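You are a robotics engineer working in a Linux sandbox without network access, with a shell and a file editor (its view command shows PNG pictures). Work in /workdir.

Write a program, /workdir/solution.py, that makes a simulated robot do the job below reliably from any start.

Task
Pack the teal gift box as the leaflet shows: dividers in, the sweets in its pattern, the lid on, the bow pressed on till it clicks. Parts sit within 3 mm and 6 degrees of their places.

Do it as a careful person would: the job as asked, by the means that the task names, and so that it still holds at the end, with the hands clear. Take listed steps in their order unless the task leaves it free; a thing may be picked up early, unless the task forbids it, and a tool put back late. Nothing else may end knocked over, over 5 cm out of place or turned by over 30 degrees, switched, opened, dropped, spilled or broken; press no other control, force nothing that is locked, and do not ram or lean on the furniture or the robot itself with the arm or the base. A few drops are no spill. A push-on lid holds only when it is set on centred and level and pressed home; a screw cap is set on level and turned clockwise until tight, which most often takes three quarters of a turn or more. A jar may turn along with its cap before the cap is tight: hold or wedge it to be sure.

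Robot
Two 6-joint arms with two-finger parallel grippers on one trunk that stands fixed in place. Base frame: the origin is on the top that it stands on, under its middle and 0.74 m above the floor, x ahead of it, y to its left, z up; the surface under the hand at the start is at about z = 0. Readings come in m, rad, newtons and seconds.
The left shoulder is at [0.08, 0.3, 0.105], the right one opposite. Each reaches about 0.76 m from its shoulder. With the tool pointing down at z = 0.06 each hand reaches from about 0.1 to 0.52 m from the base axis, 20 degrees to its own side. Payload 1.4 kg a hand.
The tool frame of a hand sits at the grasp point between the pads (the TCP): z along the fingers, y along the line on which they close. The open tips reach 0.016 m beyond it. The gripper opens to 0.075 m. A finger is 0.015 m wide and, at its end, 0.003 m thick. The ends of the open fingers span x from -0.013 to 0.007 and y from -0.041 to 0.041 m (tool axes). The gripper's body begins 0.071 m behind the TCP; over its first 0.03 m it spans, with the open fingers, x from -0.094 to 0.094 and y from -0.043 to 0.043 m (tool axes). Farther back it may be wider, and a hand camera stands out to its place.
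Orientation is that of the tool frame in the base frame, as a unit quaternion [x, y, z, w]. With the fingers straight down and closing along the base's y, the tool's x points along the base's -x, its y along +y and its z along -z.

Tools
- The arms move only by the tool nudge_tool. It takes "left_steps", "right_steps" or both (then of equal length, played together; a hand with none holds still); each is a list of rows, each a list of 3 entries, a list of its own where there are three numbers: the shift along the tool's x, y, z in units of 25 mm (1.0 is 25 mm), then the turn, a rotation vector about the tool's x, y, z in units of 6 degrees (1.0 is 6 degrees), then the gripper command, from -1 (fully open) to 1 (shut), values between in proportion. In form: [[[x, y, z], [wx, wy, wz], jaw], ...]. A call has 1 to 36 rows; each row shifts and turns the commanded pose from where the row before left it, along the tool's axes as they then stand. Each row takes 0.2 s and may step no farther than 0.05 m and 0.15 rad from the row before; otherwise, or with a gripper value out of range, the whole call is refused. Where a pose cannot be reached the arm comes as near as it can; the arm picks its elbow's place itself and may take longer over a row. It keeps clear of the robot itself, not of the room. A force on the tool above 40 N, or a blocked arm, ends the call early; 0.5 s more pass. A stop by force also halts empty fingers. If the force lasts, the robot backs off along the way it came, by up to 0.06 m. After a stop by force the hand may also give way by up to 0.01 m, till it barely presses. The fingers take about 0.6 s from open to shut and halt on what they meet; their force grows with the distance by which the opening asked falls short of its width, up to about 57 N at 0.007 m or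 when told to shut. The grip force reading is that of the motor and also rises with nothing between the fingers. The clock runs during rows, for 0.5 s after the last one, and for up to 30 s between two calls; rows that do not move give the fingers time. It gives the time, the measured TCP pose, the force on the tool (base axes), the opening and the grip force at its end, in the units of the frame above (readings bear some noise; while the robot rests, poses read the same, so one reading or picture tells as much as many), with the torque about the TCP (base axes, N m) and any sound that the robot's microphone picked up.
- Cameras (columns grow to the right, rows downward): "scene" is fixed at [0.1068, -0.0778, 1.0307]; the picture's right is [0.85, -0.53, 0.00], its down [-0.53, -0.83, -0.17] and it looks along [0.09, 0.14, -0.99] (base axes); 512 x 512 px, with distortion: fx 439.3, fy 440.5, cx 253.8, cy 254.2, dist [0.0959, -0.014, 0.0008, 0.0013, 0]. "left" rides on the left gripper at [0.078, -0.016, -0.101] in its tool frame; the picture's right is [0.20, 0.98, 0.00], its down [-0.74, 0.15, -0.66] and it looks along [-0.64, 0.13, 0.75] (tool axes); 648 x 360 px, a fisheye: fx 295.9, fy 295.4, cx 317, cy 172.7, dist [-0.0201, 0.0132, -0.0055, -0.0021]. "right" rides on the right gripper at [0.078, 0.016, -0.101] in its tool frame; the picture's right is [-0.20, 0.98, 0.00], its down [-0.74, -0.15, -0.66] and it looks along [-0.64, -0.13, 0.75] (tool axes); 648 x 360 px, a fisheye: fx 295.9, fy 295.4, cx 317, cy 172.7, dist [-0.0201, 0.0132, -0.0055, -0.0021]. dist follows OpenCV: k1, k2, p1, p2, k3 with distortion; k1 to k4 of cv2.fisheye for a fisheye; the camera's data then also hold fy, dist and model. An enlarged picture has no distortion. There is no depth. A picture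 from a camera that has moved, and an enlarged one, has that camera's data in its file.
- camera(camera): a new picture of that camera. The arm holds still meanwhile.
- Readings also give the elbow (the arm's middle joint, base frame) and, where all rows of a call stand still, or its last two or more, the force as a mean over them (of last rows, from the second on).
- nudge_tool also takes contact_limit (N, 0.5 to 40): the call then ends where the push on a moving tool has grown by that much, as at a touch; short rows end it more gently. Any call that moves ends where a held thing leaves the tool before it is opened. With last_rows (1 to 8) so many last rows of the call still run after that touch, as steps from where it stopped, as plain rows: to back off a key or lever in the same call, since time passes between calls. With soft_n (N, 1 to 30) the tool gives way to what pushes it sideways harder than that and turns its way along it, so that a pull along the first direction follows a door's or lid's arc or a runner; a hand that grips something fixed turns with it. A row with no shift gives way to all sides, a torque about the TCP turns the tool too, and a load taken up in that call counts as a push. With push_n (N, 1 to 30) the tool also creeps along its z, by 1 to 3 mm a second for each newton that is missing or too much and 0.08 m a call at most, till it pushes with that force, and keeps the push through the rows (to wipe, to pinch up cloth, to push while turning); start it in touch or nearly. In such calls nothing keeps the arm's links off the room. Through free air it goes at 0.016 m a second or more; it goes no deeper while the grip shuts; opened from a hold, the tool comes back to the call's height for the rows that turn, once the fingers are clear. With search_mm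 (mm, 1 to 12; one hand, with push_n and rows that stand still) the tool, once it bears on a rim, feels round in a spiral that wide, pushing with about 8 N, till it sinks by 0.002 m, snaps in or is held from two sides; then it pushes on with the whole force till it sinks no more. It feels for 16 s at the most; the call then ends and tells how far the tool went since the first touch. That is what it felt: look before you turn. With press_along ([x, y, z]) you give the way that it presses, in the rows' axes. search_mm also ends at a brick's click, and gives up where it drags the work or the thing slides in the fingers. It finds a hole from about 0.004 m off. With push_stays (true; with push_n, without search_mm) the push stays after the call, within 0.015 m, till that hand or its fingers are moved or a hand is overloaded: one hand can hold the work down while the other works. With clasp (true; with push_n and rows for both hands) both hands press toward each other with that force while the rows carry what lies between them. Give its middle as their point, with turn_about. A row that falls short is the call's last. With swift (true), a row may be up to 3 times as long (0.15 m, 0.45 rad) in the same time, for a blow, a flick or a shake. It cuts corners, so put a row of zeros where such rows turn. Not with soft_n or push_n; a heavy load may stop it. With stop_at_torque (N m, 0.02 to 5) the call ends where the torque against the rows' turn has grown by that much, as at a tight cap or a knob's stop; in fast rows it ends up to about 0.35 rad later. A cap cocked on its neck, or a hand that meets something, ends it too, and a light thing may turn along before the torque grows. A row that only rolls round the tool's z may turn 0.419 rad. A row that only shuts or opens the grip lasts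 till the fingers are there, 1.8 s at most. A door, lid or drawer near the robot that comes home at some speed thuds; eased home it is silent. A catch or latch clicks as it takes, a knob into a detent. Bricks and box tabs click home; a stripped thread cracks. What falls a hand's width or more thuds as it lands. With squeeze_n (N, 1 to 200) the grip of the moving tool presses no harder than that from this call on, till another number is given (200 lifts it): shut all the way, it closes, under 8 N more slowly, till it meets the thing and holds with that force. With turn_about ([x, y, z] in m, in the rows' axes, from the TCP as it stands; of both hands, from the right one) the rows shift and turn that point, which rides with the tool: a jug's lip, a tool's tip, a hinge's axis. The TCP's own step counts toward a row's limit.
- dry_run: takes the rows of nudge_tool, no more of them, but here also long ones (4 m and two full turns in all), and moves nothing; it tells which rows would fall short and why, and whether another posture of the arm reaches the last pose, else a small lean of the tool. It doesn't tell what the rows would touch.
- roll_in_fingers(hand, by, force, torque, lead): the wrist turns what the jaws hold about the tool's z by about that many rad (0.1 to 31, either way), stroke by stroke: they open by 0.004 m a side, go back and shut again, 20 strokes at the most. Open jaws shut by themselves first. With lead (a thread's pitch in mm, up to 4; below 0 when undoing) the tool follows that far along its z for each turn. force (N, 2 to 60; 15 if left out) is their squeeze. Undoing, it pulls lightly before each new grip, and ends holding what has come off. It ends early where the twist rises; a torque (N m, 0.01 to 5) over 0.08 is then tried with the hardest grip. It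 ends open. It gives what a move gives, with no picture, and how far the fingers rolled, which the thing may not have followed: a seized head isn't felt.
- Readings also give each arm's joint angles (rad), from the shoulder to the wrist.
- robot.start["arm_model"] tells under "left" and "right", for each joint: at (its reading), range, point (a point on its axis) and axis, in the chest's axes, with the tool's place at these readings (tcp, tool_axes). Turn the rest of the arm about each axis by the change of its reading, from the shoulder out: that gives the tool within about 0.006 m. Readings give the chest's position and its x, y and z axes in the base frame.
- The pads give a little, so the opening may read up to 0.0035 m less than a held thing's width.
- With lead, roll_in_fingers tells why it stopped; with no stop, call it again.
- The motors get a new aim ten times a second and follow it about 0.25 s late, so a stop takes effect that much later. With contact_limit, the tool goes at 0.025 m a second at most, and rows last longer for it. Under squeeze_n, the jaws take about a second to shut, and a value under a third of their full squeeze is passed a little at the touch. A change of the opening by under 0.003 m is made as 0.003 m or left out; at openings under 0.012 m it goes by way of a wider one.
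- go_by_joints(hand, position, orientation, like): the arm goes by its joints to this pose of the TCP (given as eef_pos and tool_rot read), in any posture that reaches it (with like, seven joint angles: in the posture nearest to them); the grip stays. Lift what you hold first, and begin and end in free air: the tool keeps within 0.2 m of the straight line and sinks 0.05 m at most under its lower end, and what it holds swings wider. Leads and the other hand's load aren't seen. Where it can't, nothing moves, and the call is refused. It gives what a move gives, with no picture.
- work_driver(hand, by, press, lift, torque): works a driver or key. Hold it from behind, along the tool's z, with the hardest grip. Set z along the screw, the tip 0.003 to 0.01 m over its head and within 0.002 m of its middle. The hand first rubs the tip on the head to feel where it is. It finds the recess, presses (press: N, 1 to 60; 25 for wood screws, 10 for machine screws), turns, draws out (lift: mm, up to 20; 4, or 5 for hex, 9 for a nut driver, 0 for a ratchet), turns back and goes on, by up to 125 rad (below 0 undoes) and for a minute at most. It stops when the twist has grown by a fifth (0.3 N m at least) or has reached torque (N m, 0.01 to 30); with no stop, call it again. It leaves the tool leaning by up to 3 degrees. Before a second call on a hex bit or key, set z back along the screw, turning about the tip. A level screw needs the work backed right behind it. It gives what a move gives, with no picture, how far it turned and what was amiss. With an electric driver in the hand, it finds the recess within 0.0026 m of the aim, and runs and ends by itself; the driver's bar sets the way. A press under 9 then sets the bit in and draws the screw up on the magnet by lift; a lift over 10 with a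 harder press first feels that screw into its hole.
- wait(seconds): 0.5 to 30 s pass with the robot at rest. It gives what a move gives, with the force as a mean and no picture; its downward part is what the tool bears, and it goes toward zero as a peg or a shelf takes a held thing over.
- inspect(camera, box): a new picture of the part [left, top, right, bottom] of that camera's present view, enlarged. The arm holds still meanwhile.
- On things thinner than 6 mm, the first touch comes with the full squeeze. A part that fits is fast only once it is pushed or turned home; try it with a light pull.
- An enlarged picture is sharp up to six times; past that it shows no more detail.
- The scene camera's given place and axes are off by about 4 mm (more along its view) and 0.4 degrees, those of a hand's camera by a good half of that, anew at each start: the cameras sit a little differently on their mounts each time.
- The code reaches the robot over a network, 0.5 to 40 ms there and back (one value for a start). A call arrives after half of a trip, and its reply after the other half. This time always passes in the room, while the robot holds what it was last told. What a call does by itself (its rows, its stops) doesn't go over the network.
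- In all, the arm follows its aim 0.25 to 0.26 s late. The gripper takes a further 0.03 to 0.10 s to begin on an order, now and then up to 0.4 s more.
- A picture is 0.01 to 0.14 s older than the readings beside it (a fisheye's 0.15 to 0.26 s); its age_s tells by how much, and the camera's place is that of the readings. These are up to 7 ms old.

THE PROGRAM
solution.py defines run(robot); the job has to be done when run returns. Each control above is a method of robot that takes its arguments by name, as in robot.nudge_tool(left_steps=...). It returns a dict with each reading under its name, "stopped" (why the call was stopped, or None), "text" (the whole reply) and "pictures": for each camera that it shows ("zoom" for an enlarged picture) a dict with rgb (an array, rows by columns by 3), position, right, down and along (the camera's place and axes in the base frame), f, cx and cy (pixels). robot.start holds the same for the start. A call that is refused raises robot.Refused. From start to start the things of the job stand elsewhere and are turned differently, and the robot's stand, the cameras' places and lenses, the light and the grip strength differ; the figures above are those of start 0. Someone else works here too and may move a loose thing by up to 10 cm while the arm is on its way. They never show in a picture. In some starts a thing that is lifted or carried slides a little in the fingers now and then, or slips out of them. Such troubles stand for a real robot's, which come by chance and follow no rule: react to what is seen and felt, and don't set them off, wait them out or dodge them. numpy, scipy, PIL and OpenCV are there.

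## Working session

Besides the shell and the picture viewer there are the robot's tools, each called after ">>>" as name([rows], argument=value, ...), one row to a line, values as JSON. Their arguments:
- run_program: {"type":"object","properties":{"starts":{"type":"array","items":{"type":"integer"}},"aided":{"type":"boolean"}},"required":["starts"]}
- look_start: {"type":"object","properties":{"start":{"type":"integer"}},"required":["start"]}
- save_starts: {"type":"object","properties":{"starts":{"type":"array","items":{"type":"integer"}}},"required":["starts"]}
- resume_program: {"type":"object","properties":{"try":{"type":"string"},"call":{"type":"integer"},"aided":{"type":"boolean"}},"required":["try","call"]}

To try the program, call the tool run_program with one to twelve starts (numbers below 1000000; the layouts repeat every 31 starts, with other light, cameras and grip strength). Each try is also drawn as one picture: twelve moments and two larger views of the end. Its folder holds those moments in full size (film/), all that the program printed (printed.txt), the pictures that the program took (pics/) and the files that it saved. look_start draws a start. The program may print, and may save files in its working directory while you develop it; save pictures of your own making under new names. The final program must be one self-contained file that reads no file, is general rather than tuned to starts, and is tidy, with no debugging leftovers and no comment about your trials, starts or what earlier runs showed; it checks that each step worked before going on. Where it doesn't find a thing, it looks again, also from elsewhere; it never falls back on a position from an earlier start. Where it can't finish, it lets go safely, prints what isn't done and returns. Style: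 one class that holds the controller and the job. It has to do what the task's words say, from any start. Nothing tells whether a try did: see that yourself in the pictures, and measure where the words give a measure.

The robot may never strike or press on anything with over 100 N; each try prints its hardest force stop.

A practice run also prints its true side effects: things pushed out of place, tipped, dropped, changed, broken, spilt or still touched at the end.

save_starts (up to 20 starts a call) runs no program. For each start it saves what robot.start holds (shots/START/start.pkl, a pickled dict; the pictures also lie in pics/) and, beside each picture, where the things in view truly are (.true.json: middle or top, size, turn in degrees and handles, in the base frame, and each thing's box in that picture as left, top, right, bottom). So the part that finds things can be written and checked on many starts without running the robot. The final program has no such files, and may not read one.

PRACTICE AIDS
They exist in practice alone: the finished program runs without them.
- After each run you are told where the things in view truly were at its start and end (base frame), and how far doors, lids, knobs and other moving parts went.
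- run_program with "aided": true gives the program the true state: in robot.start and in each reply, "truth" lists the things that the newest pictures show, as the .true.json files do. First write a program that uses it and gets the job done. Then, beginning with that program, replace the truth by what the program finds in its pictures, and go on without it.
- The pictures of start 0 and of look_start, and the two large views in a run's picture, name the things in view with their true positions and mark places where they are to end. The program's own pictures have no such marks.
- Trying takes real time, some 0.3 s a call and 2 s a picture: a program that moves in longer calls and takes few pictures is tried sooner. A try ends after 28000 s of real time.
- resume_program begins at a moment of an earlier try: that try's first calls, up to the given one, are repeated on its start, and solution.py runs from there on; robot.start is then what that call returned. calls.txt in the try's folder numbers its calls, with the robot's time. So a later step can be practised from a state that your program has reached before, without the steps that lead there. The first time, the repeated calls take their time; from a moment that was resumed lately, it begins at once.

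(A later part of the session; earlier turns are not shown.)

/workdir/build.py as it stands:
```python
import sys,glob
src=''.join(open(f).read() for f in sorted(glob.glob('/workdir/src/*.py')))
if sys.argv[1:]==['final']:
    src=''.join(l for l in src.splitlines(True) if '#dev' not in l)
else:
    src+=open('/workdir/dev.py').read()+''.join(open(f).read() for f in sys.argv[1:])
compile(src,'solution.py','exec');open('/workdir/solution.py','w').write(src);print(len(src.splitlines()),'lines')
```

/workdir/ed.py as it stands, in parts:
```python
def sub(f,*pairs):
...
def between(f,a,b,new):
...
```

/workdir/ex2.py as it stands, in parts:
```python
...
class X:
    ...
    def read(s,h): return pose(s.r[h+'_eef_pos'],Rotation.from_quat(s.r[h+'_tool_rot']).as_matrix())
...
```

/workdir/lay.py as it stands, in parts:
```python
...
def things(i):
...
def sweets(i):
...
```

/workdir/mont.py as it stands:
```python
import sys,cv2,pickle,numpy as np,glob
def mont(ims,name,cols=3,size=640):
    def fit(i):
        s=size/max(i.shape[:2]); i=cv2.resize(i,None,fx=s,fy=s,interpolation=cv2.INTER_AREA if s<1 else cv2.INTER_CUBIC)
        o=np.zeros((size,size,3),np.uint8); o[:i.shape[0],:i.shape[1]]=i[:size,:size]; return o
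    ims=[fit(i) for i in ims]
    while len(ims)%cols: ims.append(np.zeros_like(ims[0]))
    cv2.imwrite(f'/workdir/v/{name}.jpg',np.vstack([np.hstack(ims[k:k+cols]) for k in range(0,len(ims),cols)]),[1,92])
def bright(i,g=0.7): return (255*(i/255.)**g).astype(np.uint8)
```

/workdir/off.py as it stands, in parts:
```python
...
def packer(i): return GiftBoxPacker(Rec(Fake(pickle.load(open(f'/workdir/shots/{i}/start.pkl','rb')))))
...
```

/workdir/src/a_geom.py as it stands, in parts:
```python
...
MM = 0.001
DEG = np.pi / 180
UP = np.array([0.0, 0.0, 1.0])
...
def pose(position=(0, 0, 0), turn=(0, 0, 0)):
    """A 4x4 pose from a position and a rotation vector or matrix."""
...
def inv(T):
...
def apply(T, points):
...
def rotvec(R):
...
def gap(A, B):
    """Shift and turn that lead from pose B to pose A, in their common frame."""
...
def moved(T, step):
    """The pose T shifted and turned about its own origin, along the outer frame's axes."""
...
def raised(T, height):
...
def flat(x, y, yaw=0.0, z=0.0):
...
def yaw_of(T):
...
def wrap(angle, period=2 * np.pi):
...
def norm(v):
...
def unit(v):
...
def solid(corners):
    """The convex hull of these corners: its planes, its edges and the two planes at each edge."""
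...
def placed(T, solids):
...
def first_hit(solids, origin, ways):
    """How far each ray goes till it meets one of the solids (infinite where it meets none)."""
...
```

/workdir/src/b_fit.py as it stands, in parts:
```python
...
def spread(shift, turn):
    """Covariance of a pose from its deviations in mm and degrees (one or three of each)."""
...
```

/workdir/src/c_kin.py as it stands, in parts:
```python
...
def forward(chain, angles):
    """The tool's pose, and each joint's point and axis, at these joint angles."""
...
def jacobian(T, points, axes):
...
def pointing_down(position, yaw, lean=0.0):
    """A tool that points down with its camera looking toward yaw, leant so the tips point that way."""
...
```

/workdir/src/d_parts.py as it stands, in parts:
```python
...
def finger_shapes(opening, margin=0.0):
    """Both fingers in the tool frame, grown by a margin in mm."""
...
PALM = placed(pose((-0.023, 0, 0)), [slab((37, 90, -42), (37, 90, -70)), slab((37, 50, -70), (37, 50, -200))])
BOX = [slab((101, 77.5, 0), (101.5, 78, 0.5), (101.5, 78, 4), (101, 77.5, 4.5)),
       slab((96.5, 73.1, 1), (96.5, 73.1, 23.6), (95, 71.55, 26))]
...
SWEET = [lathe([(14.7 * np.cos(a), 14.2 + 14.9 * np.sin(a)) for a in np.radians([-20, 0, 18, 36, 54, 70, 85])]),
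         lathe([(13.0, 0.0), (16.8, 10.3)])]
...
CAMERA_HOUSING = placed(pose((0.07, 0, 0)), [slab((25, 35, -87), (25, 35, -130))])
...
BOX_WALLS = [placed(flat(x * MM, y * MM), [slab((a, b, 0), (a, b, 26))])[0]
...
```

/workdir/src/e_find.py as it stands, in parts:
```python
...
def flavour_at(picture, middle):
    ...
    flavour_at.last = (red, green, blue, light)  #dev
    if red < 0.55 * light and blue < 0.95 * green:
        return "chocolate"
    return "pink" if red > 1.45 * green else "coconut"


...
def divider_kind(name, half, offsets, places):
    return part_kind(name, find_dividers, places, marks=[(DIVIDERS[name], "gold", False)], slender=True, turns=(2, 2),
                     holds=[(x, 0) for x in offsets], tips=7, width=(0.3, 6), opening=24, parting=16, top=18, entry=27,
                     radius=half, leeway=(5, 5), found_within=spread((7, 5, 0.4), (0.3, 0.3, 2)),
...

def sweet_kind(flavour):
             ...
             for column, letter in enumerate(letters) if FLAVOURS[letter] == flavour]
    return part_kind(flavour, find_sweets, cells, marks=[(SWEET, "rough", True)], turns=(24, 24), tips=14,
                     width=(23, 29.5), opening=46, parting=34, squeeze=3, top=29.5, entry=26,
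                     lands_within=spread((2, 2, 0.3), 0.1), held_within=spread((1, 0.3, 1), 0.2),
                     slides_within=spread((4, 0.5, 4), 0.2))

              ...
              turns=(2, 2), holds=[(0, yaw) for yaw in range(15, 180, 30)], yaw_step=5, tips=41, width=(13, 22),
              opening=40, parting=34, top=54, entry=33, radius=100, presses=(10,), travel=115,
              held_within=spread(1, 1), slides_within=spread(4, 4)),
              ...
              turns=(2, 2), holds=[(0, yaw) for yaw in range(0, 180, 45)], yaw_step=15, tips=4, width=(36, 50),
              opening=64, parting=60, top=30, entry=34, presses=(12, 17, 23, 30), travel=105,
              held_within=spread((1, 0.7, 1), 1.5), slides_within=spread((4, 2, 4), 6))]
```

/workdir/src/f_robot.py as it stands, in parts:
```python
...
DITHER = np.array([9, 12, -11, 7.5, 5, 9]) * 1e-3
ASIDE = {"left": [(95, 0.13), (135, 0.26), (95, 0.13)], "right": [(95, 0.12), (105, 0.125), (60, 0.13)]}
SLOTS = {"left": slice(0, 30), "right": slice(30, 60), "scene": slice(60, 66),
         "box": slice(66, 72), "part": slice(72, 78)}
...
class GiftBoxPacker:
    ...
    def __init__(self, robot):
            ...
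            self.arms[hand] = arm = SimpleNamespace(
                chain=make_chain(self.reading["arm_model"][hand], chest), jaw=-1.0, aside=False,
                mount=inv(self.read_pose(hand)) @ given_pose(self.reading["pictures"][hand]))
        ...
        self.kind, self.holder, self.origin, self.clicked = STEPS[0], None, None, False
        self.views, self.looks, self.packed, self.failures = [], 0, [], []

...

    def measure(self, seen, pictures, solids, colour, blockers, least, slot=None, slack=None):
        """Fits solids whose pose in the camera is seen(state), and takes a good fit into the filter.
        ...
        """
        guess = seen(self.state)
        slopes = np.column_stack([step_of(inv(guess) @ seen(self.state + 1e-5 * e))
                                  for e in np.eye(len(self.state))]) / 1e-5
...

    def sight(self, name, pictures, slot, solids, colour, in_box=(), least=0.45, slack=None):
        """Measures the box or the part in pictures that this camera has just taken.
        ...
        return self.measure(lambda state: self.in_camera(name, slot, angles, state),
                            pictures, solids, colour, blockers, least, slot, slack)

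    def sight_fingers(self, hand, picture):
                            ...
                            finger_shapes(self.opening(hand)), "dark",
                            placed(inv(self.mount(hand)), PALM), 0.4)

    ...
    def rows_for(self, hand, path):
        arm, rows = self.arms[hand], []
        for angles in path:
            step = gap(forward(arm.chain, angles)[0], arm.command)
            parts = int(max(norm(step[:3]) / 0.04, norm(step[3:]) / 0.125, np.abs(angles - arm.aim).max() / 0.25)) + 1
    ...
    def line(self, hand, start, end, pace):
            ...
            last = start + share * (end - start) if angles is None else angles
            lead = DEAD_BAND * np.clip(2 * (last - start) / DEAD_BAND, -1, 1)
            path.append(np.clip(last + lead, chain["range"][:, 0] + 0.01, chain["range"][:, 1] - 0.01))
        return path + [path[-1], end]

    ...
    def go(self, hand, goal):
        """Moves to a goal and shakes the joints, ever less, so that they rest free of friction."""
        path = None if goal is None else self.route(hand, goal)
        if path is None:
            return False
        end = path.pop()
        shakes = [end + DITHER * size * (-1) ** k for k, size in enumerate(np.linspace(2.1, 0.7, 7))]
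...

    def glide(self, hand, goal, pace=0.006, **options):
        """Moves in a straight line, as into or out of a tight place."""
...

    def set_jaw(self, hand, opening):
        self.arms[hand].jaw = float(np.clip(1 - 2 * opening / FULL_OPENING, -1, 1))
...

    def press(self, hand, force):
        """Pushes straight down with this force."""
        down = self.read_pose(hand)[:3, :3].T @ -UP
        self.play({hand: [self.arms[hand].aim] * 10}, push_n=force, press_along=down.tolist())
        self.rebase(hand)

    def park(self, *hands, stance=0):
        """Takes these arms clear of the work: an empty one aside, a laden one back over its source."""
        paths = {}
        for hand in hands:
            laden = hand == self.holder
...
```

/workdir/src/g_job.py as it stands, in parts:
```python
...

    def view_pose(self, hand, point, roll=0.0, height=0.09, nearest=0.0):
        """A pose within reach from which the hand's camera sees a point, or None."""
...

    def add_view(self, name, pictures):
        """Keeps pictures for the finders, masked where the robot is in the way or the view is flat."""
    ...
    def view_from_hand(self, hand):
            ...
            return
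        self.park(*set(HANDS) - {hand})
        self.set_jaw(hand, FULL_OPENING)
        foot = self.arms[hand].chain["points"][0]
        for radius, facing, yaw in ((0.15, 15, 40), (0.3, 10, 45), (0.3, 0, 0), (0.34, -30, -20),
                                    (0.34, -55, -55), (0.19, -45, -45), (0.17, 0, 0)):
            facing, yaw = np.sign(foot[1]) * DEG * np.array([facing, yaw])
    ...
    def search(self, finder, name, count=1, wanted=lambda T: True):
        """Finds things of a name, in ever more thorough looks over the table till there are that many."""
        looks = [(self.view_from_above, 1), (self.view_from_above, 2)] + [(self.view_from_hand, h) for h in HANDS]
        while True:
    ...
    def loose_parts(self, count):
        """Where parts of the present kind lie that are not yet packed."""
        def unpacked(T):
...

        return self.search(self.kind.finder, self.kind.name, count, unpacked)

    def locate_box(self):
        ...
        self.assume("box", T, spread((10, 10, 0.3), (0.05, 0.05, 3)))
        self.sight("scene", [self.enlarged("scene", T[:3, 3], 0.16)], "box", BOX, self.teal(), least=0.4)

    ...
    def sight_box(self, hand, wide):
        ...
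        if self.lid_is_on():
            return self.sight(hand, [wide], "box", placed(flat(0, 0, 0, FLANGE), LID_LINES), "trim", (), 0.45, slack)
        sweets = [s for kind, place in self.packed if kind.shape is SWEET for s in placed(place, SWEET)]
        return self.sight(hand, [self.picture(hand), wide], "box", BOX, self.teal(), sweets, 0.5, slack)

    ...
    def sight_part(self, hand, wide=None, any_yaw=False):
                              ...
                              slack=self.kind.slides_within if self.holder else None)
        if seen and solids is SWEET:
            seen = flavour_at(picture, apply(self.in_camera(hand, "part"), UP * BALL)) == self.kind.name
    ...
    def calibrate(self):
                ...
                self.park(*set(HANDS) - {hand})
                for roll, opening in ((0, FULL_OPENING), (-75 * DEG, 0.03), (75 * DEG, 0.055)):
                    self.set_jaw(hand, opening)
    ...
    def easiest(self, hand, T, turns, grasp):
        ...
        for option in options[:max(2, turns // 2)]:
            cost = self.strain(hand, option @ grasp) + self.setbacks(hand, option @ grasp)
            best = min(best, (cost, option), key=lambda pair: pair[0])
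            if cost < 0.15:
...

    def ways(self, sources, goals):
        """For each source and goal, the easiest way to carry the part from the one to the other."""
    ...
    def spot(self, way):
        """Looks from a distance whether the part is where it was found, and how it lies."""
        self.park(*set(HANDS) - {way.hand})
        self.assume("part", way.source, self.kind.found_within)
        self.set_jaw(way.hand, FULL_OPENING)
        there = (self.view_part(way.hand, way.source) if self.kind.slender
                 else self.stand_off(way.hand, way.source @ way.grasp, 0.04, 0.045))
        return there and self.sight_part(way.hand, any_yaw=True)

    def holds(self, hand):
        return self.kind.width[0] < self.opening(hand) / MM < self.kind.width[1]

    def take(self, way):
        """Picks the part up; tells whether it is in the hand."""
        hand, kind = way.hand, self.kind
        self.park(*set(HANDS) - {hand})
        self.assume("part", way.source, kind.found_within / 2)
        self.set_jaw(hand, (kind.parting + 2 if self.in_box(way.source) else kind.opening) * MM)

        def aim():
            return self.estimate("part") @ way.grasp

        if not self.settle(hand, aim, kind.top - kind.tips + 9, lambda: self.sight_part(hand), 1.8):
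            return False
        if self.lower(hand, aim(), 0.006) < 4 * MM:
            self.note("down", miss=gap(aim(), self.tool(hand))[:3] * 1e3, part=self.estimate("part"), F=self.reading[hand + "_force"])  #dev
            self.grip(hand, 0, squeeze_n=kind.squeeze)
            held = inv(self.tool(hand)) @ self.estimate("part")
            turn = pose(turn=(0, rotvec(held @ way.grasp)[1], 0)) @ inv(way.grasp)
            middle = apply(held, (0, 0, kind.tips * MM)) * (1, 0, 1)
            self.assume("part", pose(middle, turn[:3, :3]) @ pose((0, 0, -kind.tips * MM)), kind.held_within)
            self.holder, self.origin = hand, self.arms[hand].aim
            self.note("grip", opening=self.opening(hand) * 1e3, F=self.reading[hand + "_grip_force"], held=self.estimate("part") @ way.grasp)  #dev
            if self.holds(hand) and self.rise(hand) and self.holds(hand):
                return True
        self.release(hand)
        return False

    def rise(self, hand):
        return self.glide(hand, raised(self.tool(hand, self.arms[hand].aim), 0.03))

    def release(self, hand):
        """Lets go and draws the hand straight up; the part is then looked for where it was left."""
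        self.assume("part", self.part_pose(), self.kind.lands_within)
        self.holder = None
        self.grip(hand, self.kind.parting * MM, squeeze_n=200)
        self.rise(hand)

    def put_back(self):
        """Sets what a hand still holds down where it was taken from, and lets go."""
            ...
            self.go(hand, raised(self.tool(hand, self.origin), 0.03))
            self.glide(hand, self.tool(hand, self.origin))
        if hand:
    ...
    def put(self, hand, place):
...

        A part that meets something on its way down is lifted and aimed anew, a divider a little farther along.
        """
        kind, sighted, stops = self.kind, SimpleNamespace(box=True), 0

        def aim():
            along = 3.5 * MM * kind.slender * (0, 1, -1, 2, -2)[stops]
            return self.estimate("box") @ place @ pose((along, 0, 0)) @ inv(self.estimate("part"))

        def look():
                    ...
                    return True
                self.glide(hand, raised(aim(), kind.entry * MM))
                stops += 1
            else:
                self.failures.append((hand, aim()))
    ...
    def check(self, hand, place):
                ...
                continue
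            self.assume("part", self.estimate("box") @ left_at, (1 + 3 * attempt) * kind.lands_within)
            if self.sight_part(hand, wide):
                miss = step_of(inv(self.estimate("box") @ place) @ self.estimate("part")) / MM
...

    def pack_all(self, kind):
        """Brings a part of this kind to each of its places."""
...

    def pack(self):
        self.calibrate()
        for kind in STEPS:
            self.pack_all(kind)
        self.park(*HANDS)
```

```bash
cd /workdir && cat ed.py && cp -r src src_023 && cat > p1.py <<'E'
from ed import *
F,G,E_='src/f_robot.py','src/g_job.py','src/e_find.py'
sub(F,'''ASIDE = {"left": [(95, 0.13), (135, 0.26), (95, 0.13)], "right": [(95, 0.12), (105, 0.125), (60, 0.13)]}''',
'''STIFFNESS = np.array([80, 80, 80, 10, 10, 10])
ASIDE = {"left": [(135, 0.26), (95, 0.13)], "right": [(42, 0.12), (-90, 0.12)]}''',
'jaw=-1.0, aside=False,','jaw=-1.0, aside=False, shallow=0.0,',
'''            lead = DEAD_BAND * np.clip(2 * (last - start) / DEAD_BAND, -1, 1)
            path.append(np.clip(last + lead, chain["range"][:, 0] + 0.01, chain["range"][:, 1] - 0.01))
        return path + [path[-1], end]''','''            path.append(last + np.clip(2 * (last - start), -DEAD_BAND, DEAD_BAND))
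        return path + path[-1:]''',
'''        for angles in path:
            step = gap(forward''','''        for angles in np.clip(path, arm.chain["range"][:, 0] + 0.01, arm.chain["range"][:, 1] - 0.01):
            step = gap(forward''',
'''        path = None if goal is None else self.route(hand, goal)
        if path is None:
            return False
''','''        self.park(*set(HANDS) - {hand})
        path = None if goal is None else self.route(hand, goal)
        if path is None:
            return False
''')
between(F,'    def glide(self','    def set_jaw(self','''    def glide(self, hand, goal):
        """Moves in a straight line, as out of a tight place."""
        end = self.angles_for(hand, goal)
        return end is not None and self.play({hand: self.line(hand, self.arms[hand].aim, end, 0.006) + [end]})

    def lower(self, hand, goal, pace):
        """Glides down to a goal, creeps on while friction holds the arm back, and eases off; gives how high it ends."""
        arm, end = self.arms[hand], self.angles_for(hand, goal)
        if end is not None and self.play({hand: self.line(hand, arm.aim, end, pace)}):
            for _ in range(3):
                self.note("creep", miss=gap(goal, self.tool(hand))[:3] * 1e3)  #dev
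                if not 0.7 * MM < gap(self.tool(hand), goal)[2] < 7 * MM:
                    break
                self.play({hand: [arm.aim + 0.7 * (end - self.read_angles(hand))] * 2})
            self.play({hand: [self.read_angles(hand)]})
        return gap(self.tool(hand), goal)[2]

''')
between(F,'    def press(self','    def park(self','''    def press(self, hand, force):
        """Pushes down with the fingertips and eases off; each joint is commanded as far ahead as it will yield."""
        rest = self.arms[hand].aim
        T, points, axes = forward(self.arms[hand].chain, rest)
        ahead = -force * jacobian(T @ pose((0, 0, FINGER_TIP)), points, axes)[2] / STIFFNESS
        if self.play({hand: [rest + share * ahead for share in (0.2, 0.4, 0.6, 0.8, 1, 1)]}):
            self.note("pushing", F=self.reading[hand + "_force"], drift=gap(self.read_pose(hand), T) * np.r_[[1e3] * 3, [57.3] * 3])  #dev
            self.play({hand: [rest + share * ahead for share in (0.7, 0.4, 0.1, 0)]})

''')
between(G,'    def view_pose(self','    def add_view(self','''    def view_pose(self, hand, point, roll=0.0, height=0.09):
        """A pose within reach from which the hand's camera sees a point, or None.

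        The hand stays short of a far point; at a near one it turns aside and goes a little beyond.
        """
        facing, side = self.facing(hand, point), np.copysign(70 * DEG, roll)
        short = [(back, roll * max(0, 1 - back / 0.12), lean) for back in np.arange(0, 0.3, 0.02) for lean in (0, 12, 24)]
        beyond = [(-back, turn, lean) for turn in (roll, side, -side) for back in (0, 0.02, 0.04, 0.06)
                  for lean in (0, -12) if back * np.cos(turn) < 0.025]
        near = norm(point[:2] - self.arms[hand].chain["points"][0, :2]) < 0.2
        for back, turn, lean in beyond if near else short:
            spot = point[:2] - back * np.array([np.cos(facing), np.sin(facing)])
            goal = pointing_down(np.r_[spot, height], facing + turn, lean * DEG)
            if self.strain(hand, goal, 0) < np.inf:
                return goal
        return None

''')
sub(G,'''            return
        self.park(*set(HANDS) - {hand})
        self.set_jaw(hand, FULL_OPENING)
        foot''','''            return
        self.set_jaw(hand, FULL_OPENING)
        foot''',
'''(self.view_from_above, 1), (self.view_from_above, 2)]''','''(self.view_from_above, 0), (self.view_from_above, 1)]''',
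'''        """Where parts of the present kind lie that are not yet packed."""''','''        """Where parts of the present kind lie that are not yet packed; any that fell into the box come first."""''',
'''        return self.search(self.kind.finder, self.kind.name, count, unpacked)
''','''        found = self.search(self.kind.finder, self.kind.name, count, unpacked)
        return [T for T in found if self.in_box(T) and self.setbacks(None, T) < 2] or found
''',
'''"trim", (), 0.45, slack)''','''"trim", BOX_WALLS, slack)''',
'''BOX, self.teal(), sweets, 0.5, slack)''','''BOX, self.teal(), sweets, slack)''',
'''"box", BOX, self.teal(), least=0.4)''','''"box", BOX, self.teal())''',
'''        if seen and solids is SWEET:''','''        if seen and solids is SWEET and not self.holder:''',
'''                self.park(*set(HANDS) - {hand})
                for roll''','''                for roll''',
'''            cost = self.strain(hand, option @ grasp) + self.setbacks(hand, option @ grasp)
''','''            cost = self.strain(hand, option @ grasp) + self.setbacks(hand, option @ grasp) + self.pinch(option @ grasp)
''',
'''    def ways(self''','''    def pinch(self, T):
        """The cost of a tool pose at a sweet in the box, for what the opened fingers lack of room in its cell."""
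        if self.kind.shape is not SWEET or not self.in_box(T):
            return 0.0
        half = (self.kind.parting / 2 + 3.3) * MM
        corners = apply(inv(self.estimate("box")) @ T, [(x, y, FINGER_TIP) for x in (-0.0073, 0.0063) for y in (-half, half)])
        off_centre = wrap(corners[:, :2] - (PITCH / 2, 0), PITCH)
        return 0.4 * max(0, np.abs(off_centre).max() / MM - 20)

    def ways(self''',
'''        self.park(*set(HANDS) - {way.hand})
        self.assume("part", way.source, self.kind.found_within)''','''        self.assume("part", way.source, self.kind.found_within)''',
'''        there = (self.view_part(way.hand, way.source) if self.kind.slender
                 else self.stand_off(way.hand, way.source @ way.grasp, 0.04, 0.045))
''','''        there = ((self.kind.slender and self.view_part(way.hand, way.source))
                 or self.stand_off(way.hand, way.source @ way.grasp, 0.04, 0.045))
''')
between(G,'    def holds(self','    def rise(self','''    def holds(self, hand):
        return self.opening(hand) > 0.6 * self.kind.width[0] * MM

    def take(self, way):
        """Picks the part up; tells whether it is in the hand.

        A sweet is taken by its ball. A grip that is too wide lies on its paper cup and is made anew higher up.
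        """
        hand, kind, arm = way.hand, self.kind, self.arms[way.hand]
        self.assume("part", way.source, kind.found_within / 2)

        def aim():
            return raised(self.estimate("part") @ way.grasp, arm.shallow * (kind.shape is SWEET))

        for _ in range(3):
            self.set_jaw(hand, (kind.parting if self.in_box(way.source) else kind.opening) * MM)
            if not self.settle(hand, aim, kind.top - kind.tips + 9, lambda: self.sight_part(hand), 1.8):
                return False
            if self.lower(hand, aim(), 0.006) > 4 * MM:
                self.rise(hand)
                return False
            self.note("down", miss=gap(aim(), self.tool(hand))[:3] * 1e3, part=self.estimate("part"), F=self.reading[hand + "_force"])  #dev
            self.close_on(way)
            width = self.opening(hand) / MM
            if kind.width[0] < width < kind.width[1] and self.rise(hand) and self.holds(hand):
                return True
            self.release(hand)
            if kind.shape is not SWEET or kind.width[0] < width < kind.width[1]:
                return False
            arm.shallow = np.clip(arm.shallow + np.sign(width - kind.width[1]) * 1.5 * MM, -1.5 * MM, 3 * MM)
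        return False

    def close_on(self, way):
        """Shuts the fingers on the part, which centres it between them."""
        hand, tips = way.hand, self.kind.tips * MM * UP
        self.grip(hand, 0, squeeze_n=self.kind.squeeze)
        held = inv(self.tool(hand)) @ self.estimate("part")
        turn = pose(turn=(0, rotvec(held @ way.grasp)[1], 0)) @ inv(way.grasp)
        self.assume("part", pose(apply(held, tips) * (1, 0, 1), turn[:3, :3]) @ pose(-tips), self.kind.held_within)
        self.holder, self.origin = hand, self.arms[hand].aim
        self.note("grip", opening=self.opening(hand) * 1e3, F=self.reading[hand + "_grip_force"], held=self.estimate("part") @ way.grasp)  #dev

''')
sub(G,'''        A part that meets something on its way down is lifted and aimed anew, a divider a little farther along.
        """
        kind, sighted, stops = self.kind, SimpleNamespace(box=True), 0

        def aim():
            along = 3.5 * MM * kind.slender * (0, 1, -1, 2, -2)[stops]
            return self.estimate("box") @ place @ pose((along, 0, 0)) @ inv(self.estimate("part"))
''','''        A part that meets something on its way down is lifted and aimed anew. A divider that has
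        caught on the box's wall tips the wrist, and is then aimed away from the end that stayed up.
        """
        kind, sighted, aside = self.kind, SimpleNamespace(box=True), np.zeros(3)

        def aim():
            return moved(self.estimate("box") @ place, aside) @ inv(self.estimate("part"))
''','''                self.glide(hand, raised(aim(), kind.entry * MM))
                stops += 1
''','''                if kind.slender:
                    _, across, _ = axes = (self.estimate("box") @ place)[:3, :3].T
                    aside += np.sign(gap(self.tool(hand), aim())[3:] @ across) * 1.5 * MM * axes[0]
                self.glide(hand, raised(aim(), kind.entry * MM))
''',
'''            self.glide(hand, self.tool(hand, self.origin))''','''            self.lower(hand, self.tool(hand, self.origin), 0.006)''',
'''            self.assume("part", self.estimate("box") @ left_at, (1 + 3 * attempt) * kind.lands_within)
''','''            if sits is None:
                self.assume("part", self.estimate("box") @ left_at, (1 + 3 * attempt) * kind.lands_within)
''')
between(G,'    def pack_all(self','    def pack(self','''    def fit_in(self, hand, place):
        """Sets the held part in its place, and anew till it sits well; tells whether it is there."""
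        if not self.put(hand, place):
            return False
        for attempt in range(4):
            sits = self.check(hand, place)
            if sits is not False:
                return sits or self.kind.name == "bow"
            way = self.choose([self.estimate("part")], [place]) if attempt < 3 and self.kind.name != "bow" else None
            if way is None:
                break
            hand = way.hand
            self.note("plan", kind=self.kind.name, hand=way.hand, cost=way.cost, grasp=way.grasp, source=way.source, index=-1)  #dev
            if not self.take(way):
                self.failures.append((hand, way.source @ way.grasp))
            elif not self.put(hand, place):
                return False
        self.faults.append(f"a {self.kind.name} part does not sit quite in its place")
        return True

    def pack_all(self, kind):
        """Brings a part of this kind to each of its places."""
        self.kind, self.failures = kind, []
        places = list(kind.places)
        for _ in range(2 * len(places) + 4):
            fetched = self.fetch(self.loose_parts(len(places)), places)
            if fetched and self.fit_in(fetched[0], places[fetched[1]]):
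                self.packed.append((kind, inv(self.estimate("box")) @ self.estimate("part")))
                places.pop(fetched[1])
                if not places:
                    return
            else:
                self.note("failed", fetched=fetched)  #dev
                self.put_back()
                self.forget_views()
        raise Unfinished(f"{len(places)} of the {kind.name} parts could not be placed")

''')
s=open(G).read();s=s[:s.index('    def pack(self')]+'''    def pack(self):
        """Does the whole job; where it cannot, it lets go and says what is left undone."""
        try:
            self.calibrate()
            for kind in STEPS:
                self.pack_all(kind)
        except (Unfinished, self.robot.Refused) as trouble:
            undone = [kind.name for kind in STEPS if sum(k is kind for k, _ in self.packed) < len(kind.places)]
            self.faults.append(f"{trouble}; still to be packed: {', '.join(undone)}")
            for hand in HANDS:
                self.rebase(hand)
            self.put_back()
        self.park(*HANDS)
        print("Not done: " + "; ".join(self.faults) if self.faults else "The gift box is packed.")


def run(robot):
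    GiftBoxPacker(robot).pack()
''';open(G,'w').write(s)
sub(F,'self.views, self.looks, self.packed, self.failures = [], 0, [], []','self.views, self.looks, self.packed, self.failures, self.faults = [], 0, [], [], []',
'def measure(self, seen, pictures, solids, colour, blockers, least, slot=None, slack=None):','def measure(self, seen, pictures, solids, colour, blockers, slot=None, slack=None):',
'''        guess = seen(self.state)
''','''        guess, least = seen(self.state), LEAST_SHARE.get(colour, 0.45)
''',
'in_box=(), least=0.45, slack=None):','in_box=(), slack=None):',
'blockers, least, slot, slack)','blockers, slot, slack)',
'PALM), 0.4)','PALM))',
'SLOTS = {','LEAST_SHARE = {"dark": 0.4, "trim": 0.35}\nSLOTS = {')
sub(E_,'''    if red < 0.55 * light and blue < 0.95 * green:
        return "chocolate"
    return "pink" if red > 1.45 * green else "coconut"''','''    if red < 1.42 * green and red > 0.42 * light:
        return "coconut"
    return "chocolate" if blue < 0.85 * green or red < 0.35 * light else "pink"''',
'width=(0.3, 6)','width=(0.9, 6)',
'tips=14,','tips=16,','width=(23, 29.5), opening=46, parting=34','width=(25, 28.3), opening=46, parting=33.5',
'slides_within=spread((4, 0.5, 4), 0.2)','slides_within=spread((2.5, 0.3, 1.5), 0.2)',
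'presses=(10,)','presses=(12,)','presses=(12, 17, 23, 30)','presses=(18, 24, 30, 35)')
E
python p1.py && python build.py
```

```text
def sub(f,*pairs):
    f='/workdir/src/'+f if '/' not in f else f
    s=open(f).read()
    for a,b in zip(pairs[::2],pairs[1::2]):
        assert s.count(a)==1,(f,a,s.count(a));s=s.replace(a,b)
    open(f,'w').write(s)
def between(f,a,b,new):
    f='/workdir/src/'+f;s=open(f).read();i=s.index(a);j=s.index(b,i+1) if b else len(s);open(f,'w').write(s[:i]+new+s[j:])Traceback (most recent call last):
  File "/workdir/p1.py", line 22, in <module>
    between(F,'    def glide(self','    def set_jaw(self','''    def glide(self, hand, goal):
    ~~~~~~~^^^^^^^^^^^^^^^^^^^^^^^^^^^^^^^^^^^^^^^^^^^^^^^^^^^^^^^^^^^^^^^^^^^^^^^^^^^^^^^^^^
            """Moves in a straight line, as out of a tight place."""
            ^^^^^^^^^^^^^^^^^^^^^^^^^^^^^^^^^^^^^^^^^^^^^^^^^^^^^^^^
    ...<14 lines>...
    
    
    ''')
    ^^^^
  File "/workdir/ed.py", line 8, in between
    f='/workdir/src/'+f;s=open(f).read();i=s.index(a);j=s.index(b,i+1) if b else len(s);open(f,'w').write(s[:i]+new+s[j:])
                          ~~~~^^^
FileNotFoundError: [Errno 2] No such file or directory: '/workdir/src/src/f_robot.py'
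```

```bash
cd /workdir && cp src_023/*.py src/ && sed -i "s#F,G,E_='src/f_robot.py','src/g_job.py','src/e_find.py'#F,G,E_='f_robot.py','g_job.py','e_find.py'#; s#s=open(G).read()#s=open('src/'+G).read()#; s#open(G,'w')#open('src/'+G,'w')#" p1.py && python p1.py && python build.py && cat t14.py | head -30
```

```text
1677 lines
exec(open('off.py').read());exec(open('lay.py').read())
import time
for i in map(int,sys.argv[1:]) if sys.argv[1:] else range(31):
    p=packer(i);T=things(i);b=T[0];p.assume('box',flat(*b['centre'][:2],b['yaw']*DEG),spread(1,1));S=sweets(i);line='';t0=time.time()
    for kind in STEPS[:5]:
        p.kind=kind
        if kind.shape is SWEET: k=['chocolate','coconut','pink'].index(kind.name);src=[flat(*xy,0,.004) for xy in S[4*k:4*k+4]]
        else: src=[flat(*t['centre'][:2],t['yaw']*DEG,.008) for t in T if kind.name+' div' in t['name']]
        places=list(kind.places)
        while places:
            w=p.choose(src,places)
            if w is None: line+=' XXXX%s>%s'%([(s[:2,3]*1e3).astype(int).tolist() for s in src],[(apply(p.estimate('box'),s[:3,3])[:2]*1e3).astype(int).tolist() for s in places]);break
            lean=np.degrees(np.arccos(-w.grasp[2,2]));x=(w.grasp@(0,0,FINGER_TIP,1))[0]*1e3
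            line+=' %s%.1f%s'%(w.hand[0],w.cost,('/%d'%round(lean) if lean>1 else '')+('@%d'%round(x) if x>1 else ''))
            places.pop(w.index);src=[s for s in src if norm(s[:2,3]-w.source[:2,3])>.005]
        line+=' |'
    print(i,line,'%.0fs'%(time.time()-t0),flush=True)
```

```bash
cd /workdir && cat > t36.py <<'E'
exec(open('off.py').read());exec(open('lay.py').read())
def shapes(p,hand,st):
    q=p.angles_for(hand,p.folded(hand,*ASIDE[hand][st]));T,j,_=forward(p.arms[hand].chain,q)
    cube=np.array(list(itertools.product((-0.038,0.038),repeat=3)))
    return [solid(np.r_[a+cube,b+cube]) for a,b in zip(j,j[1:])]+placed(T,finger_shapes(.075,10)+PALM+CAMERA_HOUSING)
for i in range(31):
    p=packer(i);T=things(i);S=sweets(i);cam=p.camera('scene');lens=p.robot.start['pictures']['scene'];out=''
    P=[np.array([(x+a,y+b,.02) for a in(-.025,.025) for b in(-.025,.025)]) for x,y in S]
    P+=[apply(flat(*t['centre'][:2],t['yaw']*DEG,.02),[(k*(.1 if 'long' in t['name'] else .078),0,0) for k in(-1,0,1)]) for t in T if 'div' in t['name']]
    H=[]
    for st in (0,1):
        B=shapes(p,'left',st)+shapes(p,'right',st)+POLE
        H.append([bool(np.isfinite(first_hit(B,cam[:3,3],unit(x-cam[:3,3]))).any()) for x in P])
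    H=np.array(H)
    if H[0].any(): out+=' hidden0 %s both %s'%(np.where(H[0])[0].tolist(),np.where(H.all(0))[0].tolist())
    p.kind=STEPS[0]
    for t in T:
        if 'div' in t['name']:
            X=flat(*t['centre'][:2],t['yaw']*DEG,.008);across=wrap(yaw_of(X)+np.pi/2-p.facing('left',X[:3,3]),np.pi);roll=across-np.clip(across,-30*DEG,30*DEG)
            if p.view_pose('left',X[:3,3],roll,.071) is None: out+=' noview'
    for h in HANDS:
        for r in (0,-75,75):
            if p.view_pose(h,np.array(T[0]['centre']),r*DEG) is None: out+=' nobox%s%d'%(h[0],r)
    if out: print(i,'miny %.2f'%min(y for x,y in S),out)
E
python t36.py & python t14.py 2>&1 | awk '/XXXX/{print;next}{m=0;n=split($0,a," ");for(i=2;i<n;i++){if(a[i]~/^[lr][0-9]/){v=substr(a[i],2)+0;if(v>m)m=v}};printf "%s:%.1f(%s) ",$1,m,$NF}'; wait
```

```text
1 miny -0.38  hidden0 [3, 7] both []
6 miny -0.41  hidden0 [3, 7] both []
9 miny -0.33  hidden0 [12] both [12]
11 miny -0.44  hidden0 [3, 7] both [3]
13 miny -0.42  hidden0 [2, 3, 7] both []
14 miny -0.10  hidden0 [12] both [12]
16 miny -0.42  hidden0 [2, 3, 6, 7] both [2]
18 miny -0.12  hidden0 [12] both [12]
21 miny -0.44  hidden0 [3] both []
22 miny -0.51  hidden0 [0, 1, 4, 5, 12, 13, 14, 15, 16] both [12, 13, 14, 15, 16]
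26 miny -0.40  hidden0 [3] both []
28 miny -0.47  hidden0 [1, 2, 3, 6, 7] both []
29 miny -0.37  hidden0 [3] both []
0:1.4(13s) 1:0.6(14s) 2:0.5(13s) 3:0.4(5s) 4:0.7(23s) 5:0.4(6s) 6:0.8(5s) 7:0.6(24s) 8:0.3(6s) 9:0.5(20s) 10:1.7(21s) 11:0.5(4s) 12:1.4(27s) 13:0.4(8s) 14:0.4(6s) 15:0.8(18s) 16:0.4(5s) 17:0.7(12s) 18:1.5(25s) 19:0.5(4s) 20:0.8(31s) 21:0.7(6s) 22:0.4(3s) 23:0.6(7s) 24:2.2(33s) 25:0.5(30s) 26:1.0(2s) 27:0.6(21s) 28:0.7(4s) 29:0.5(8s) 30:1.0(26s) 
```

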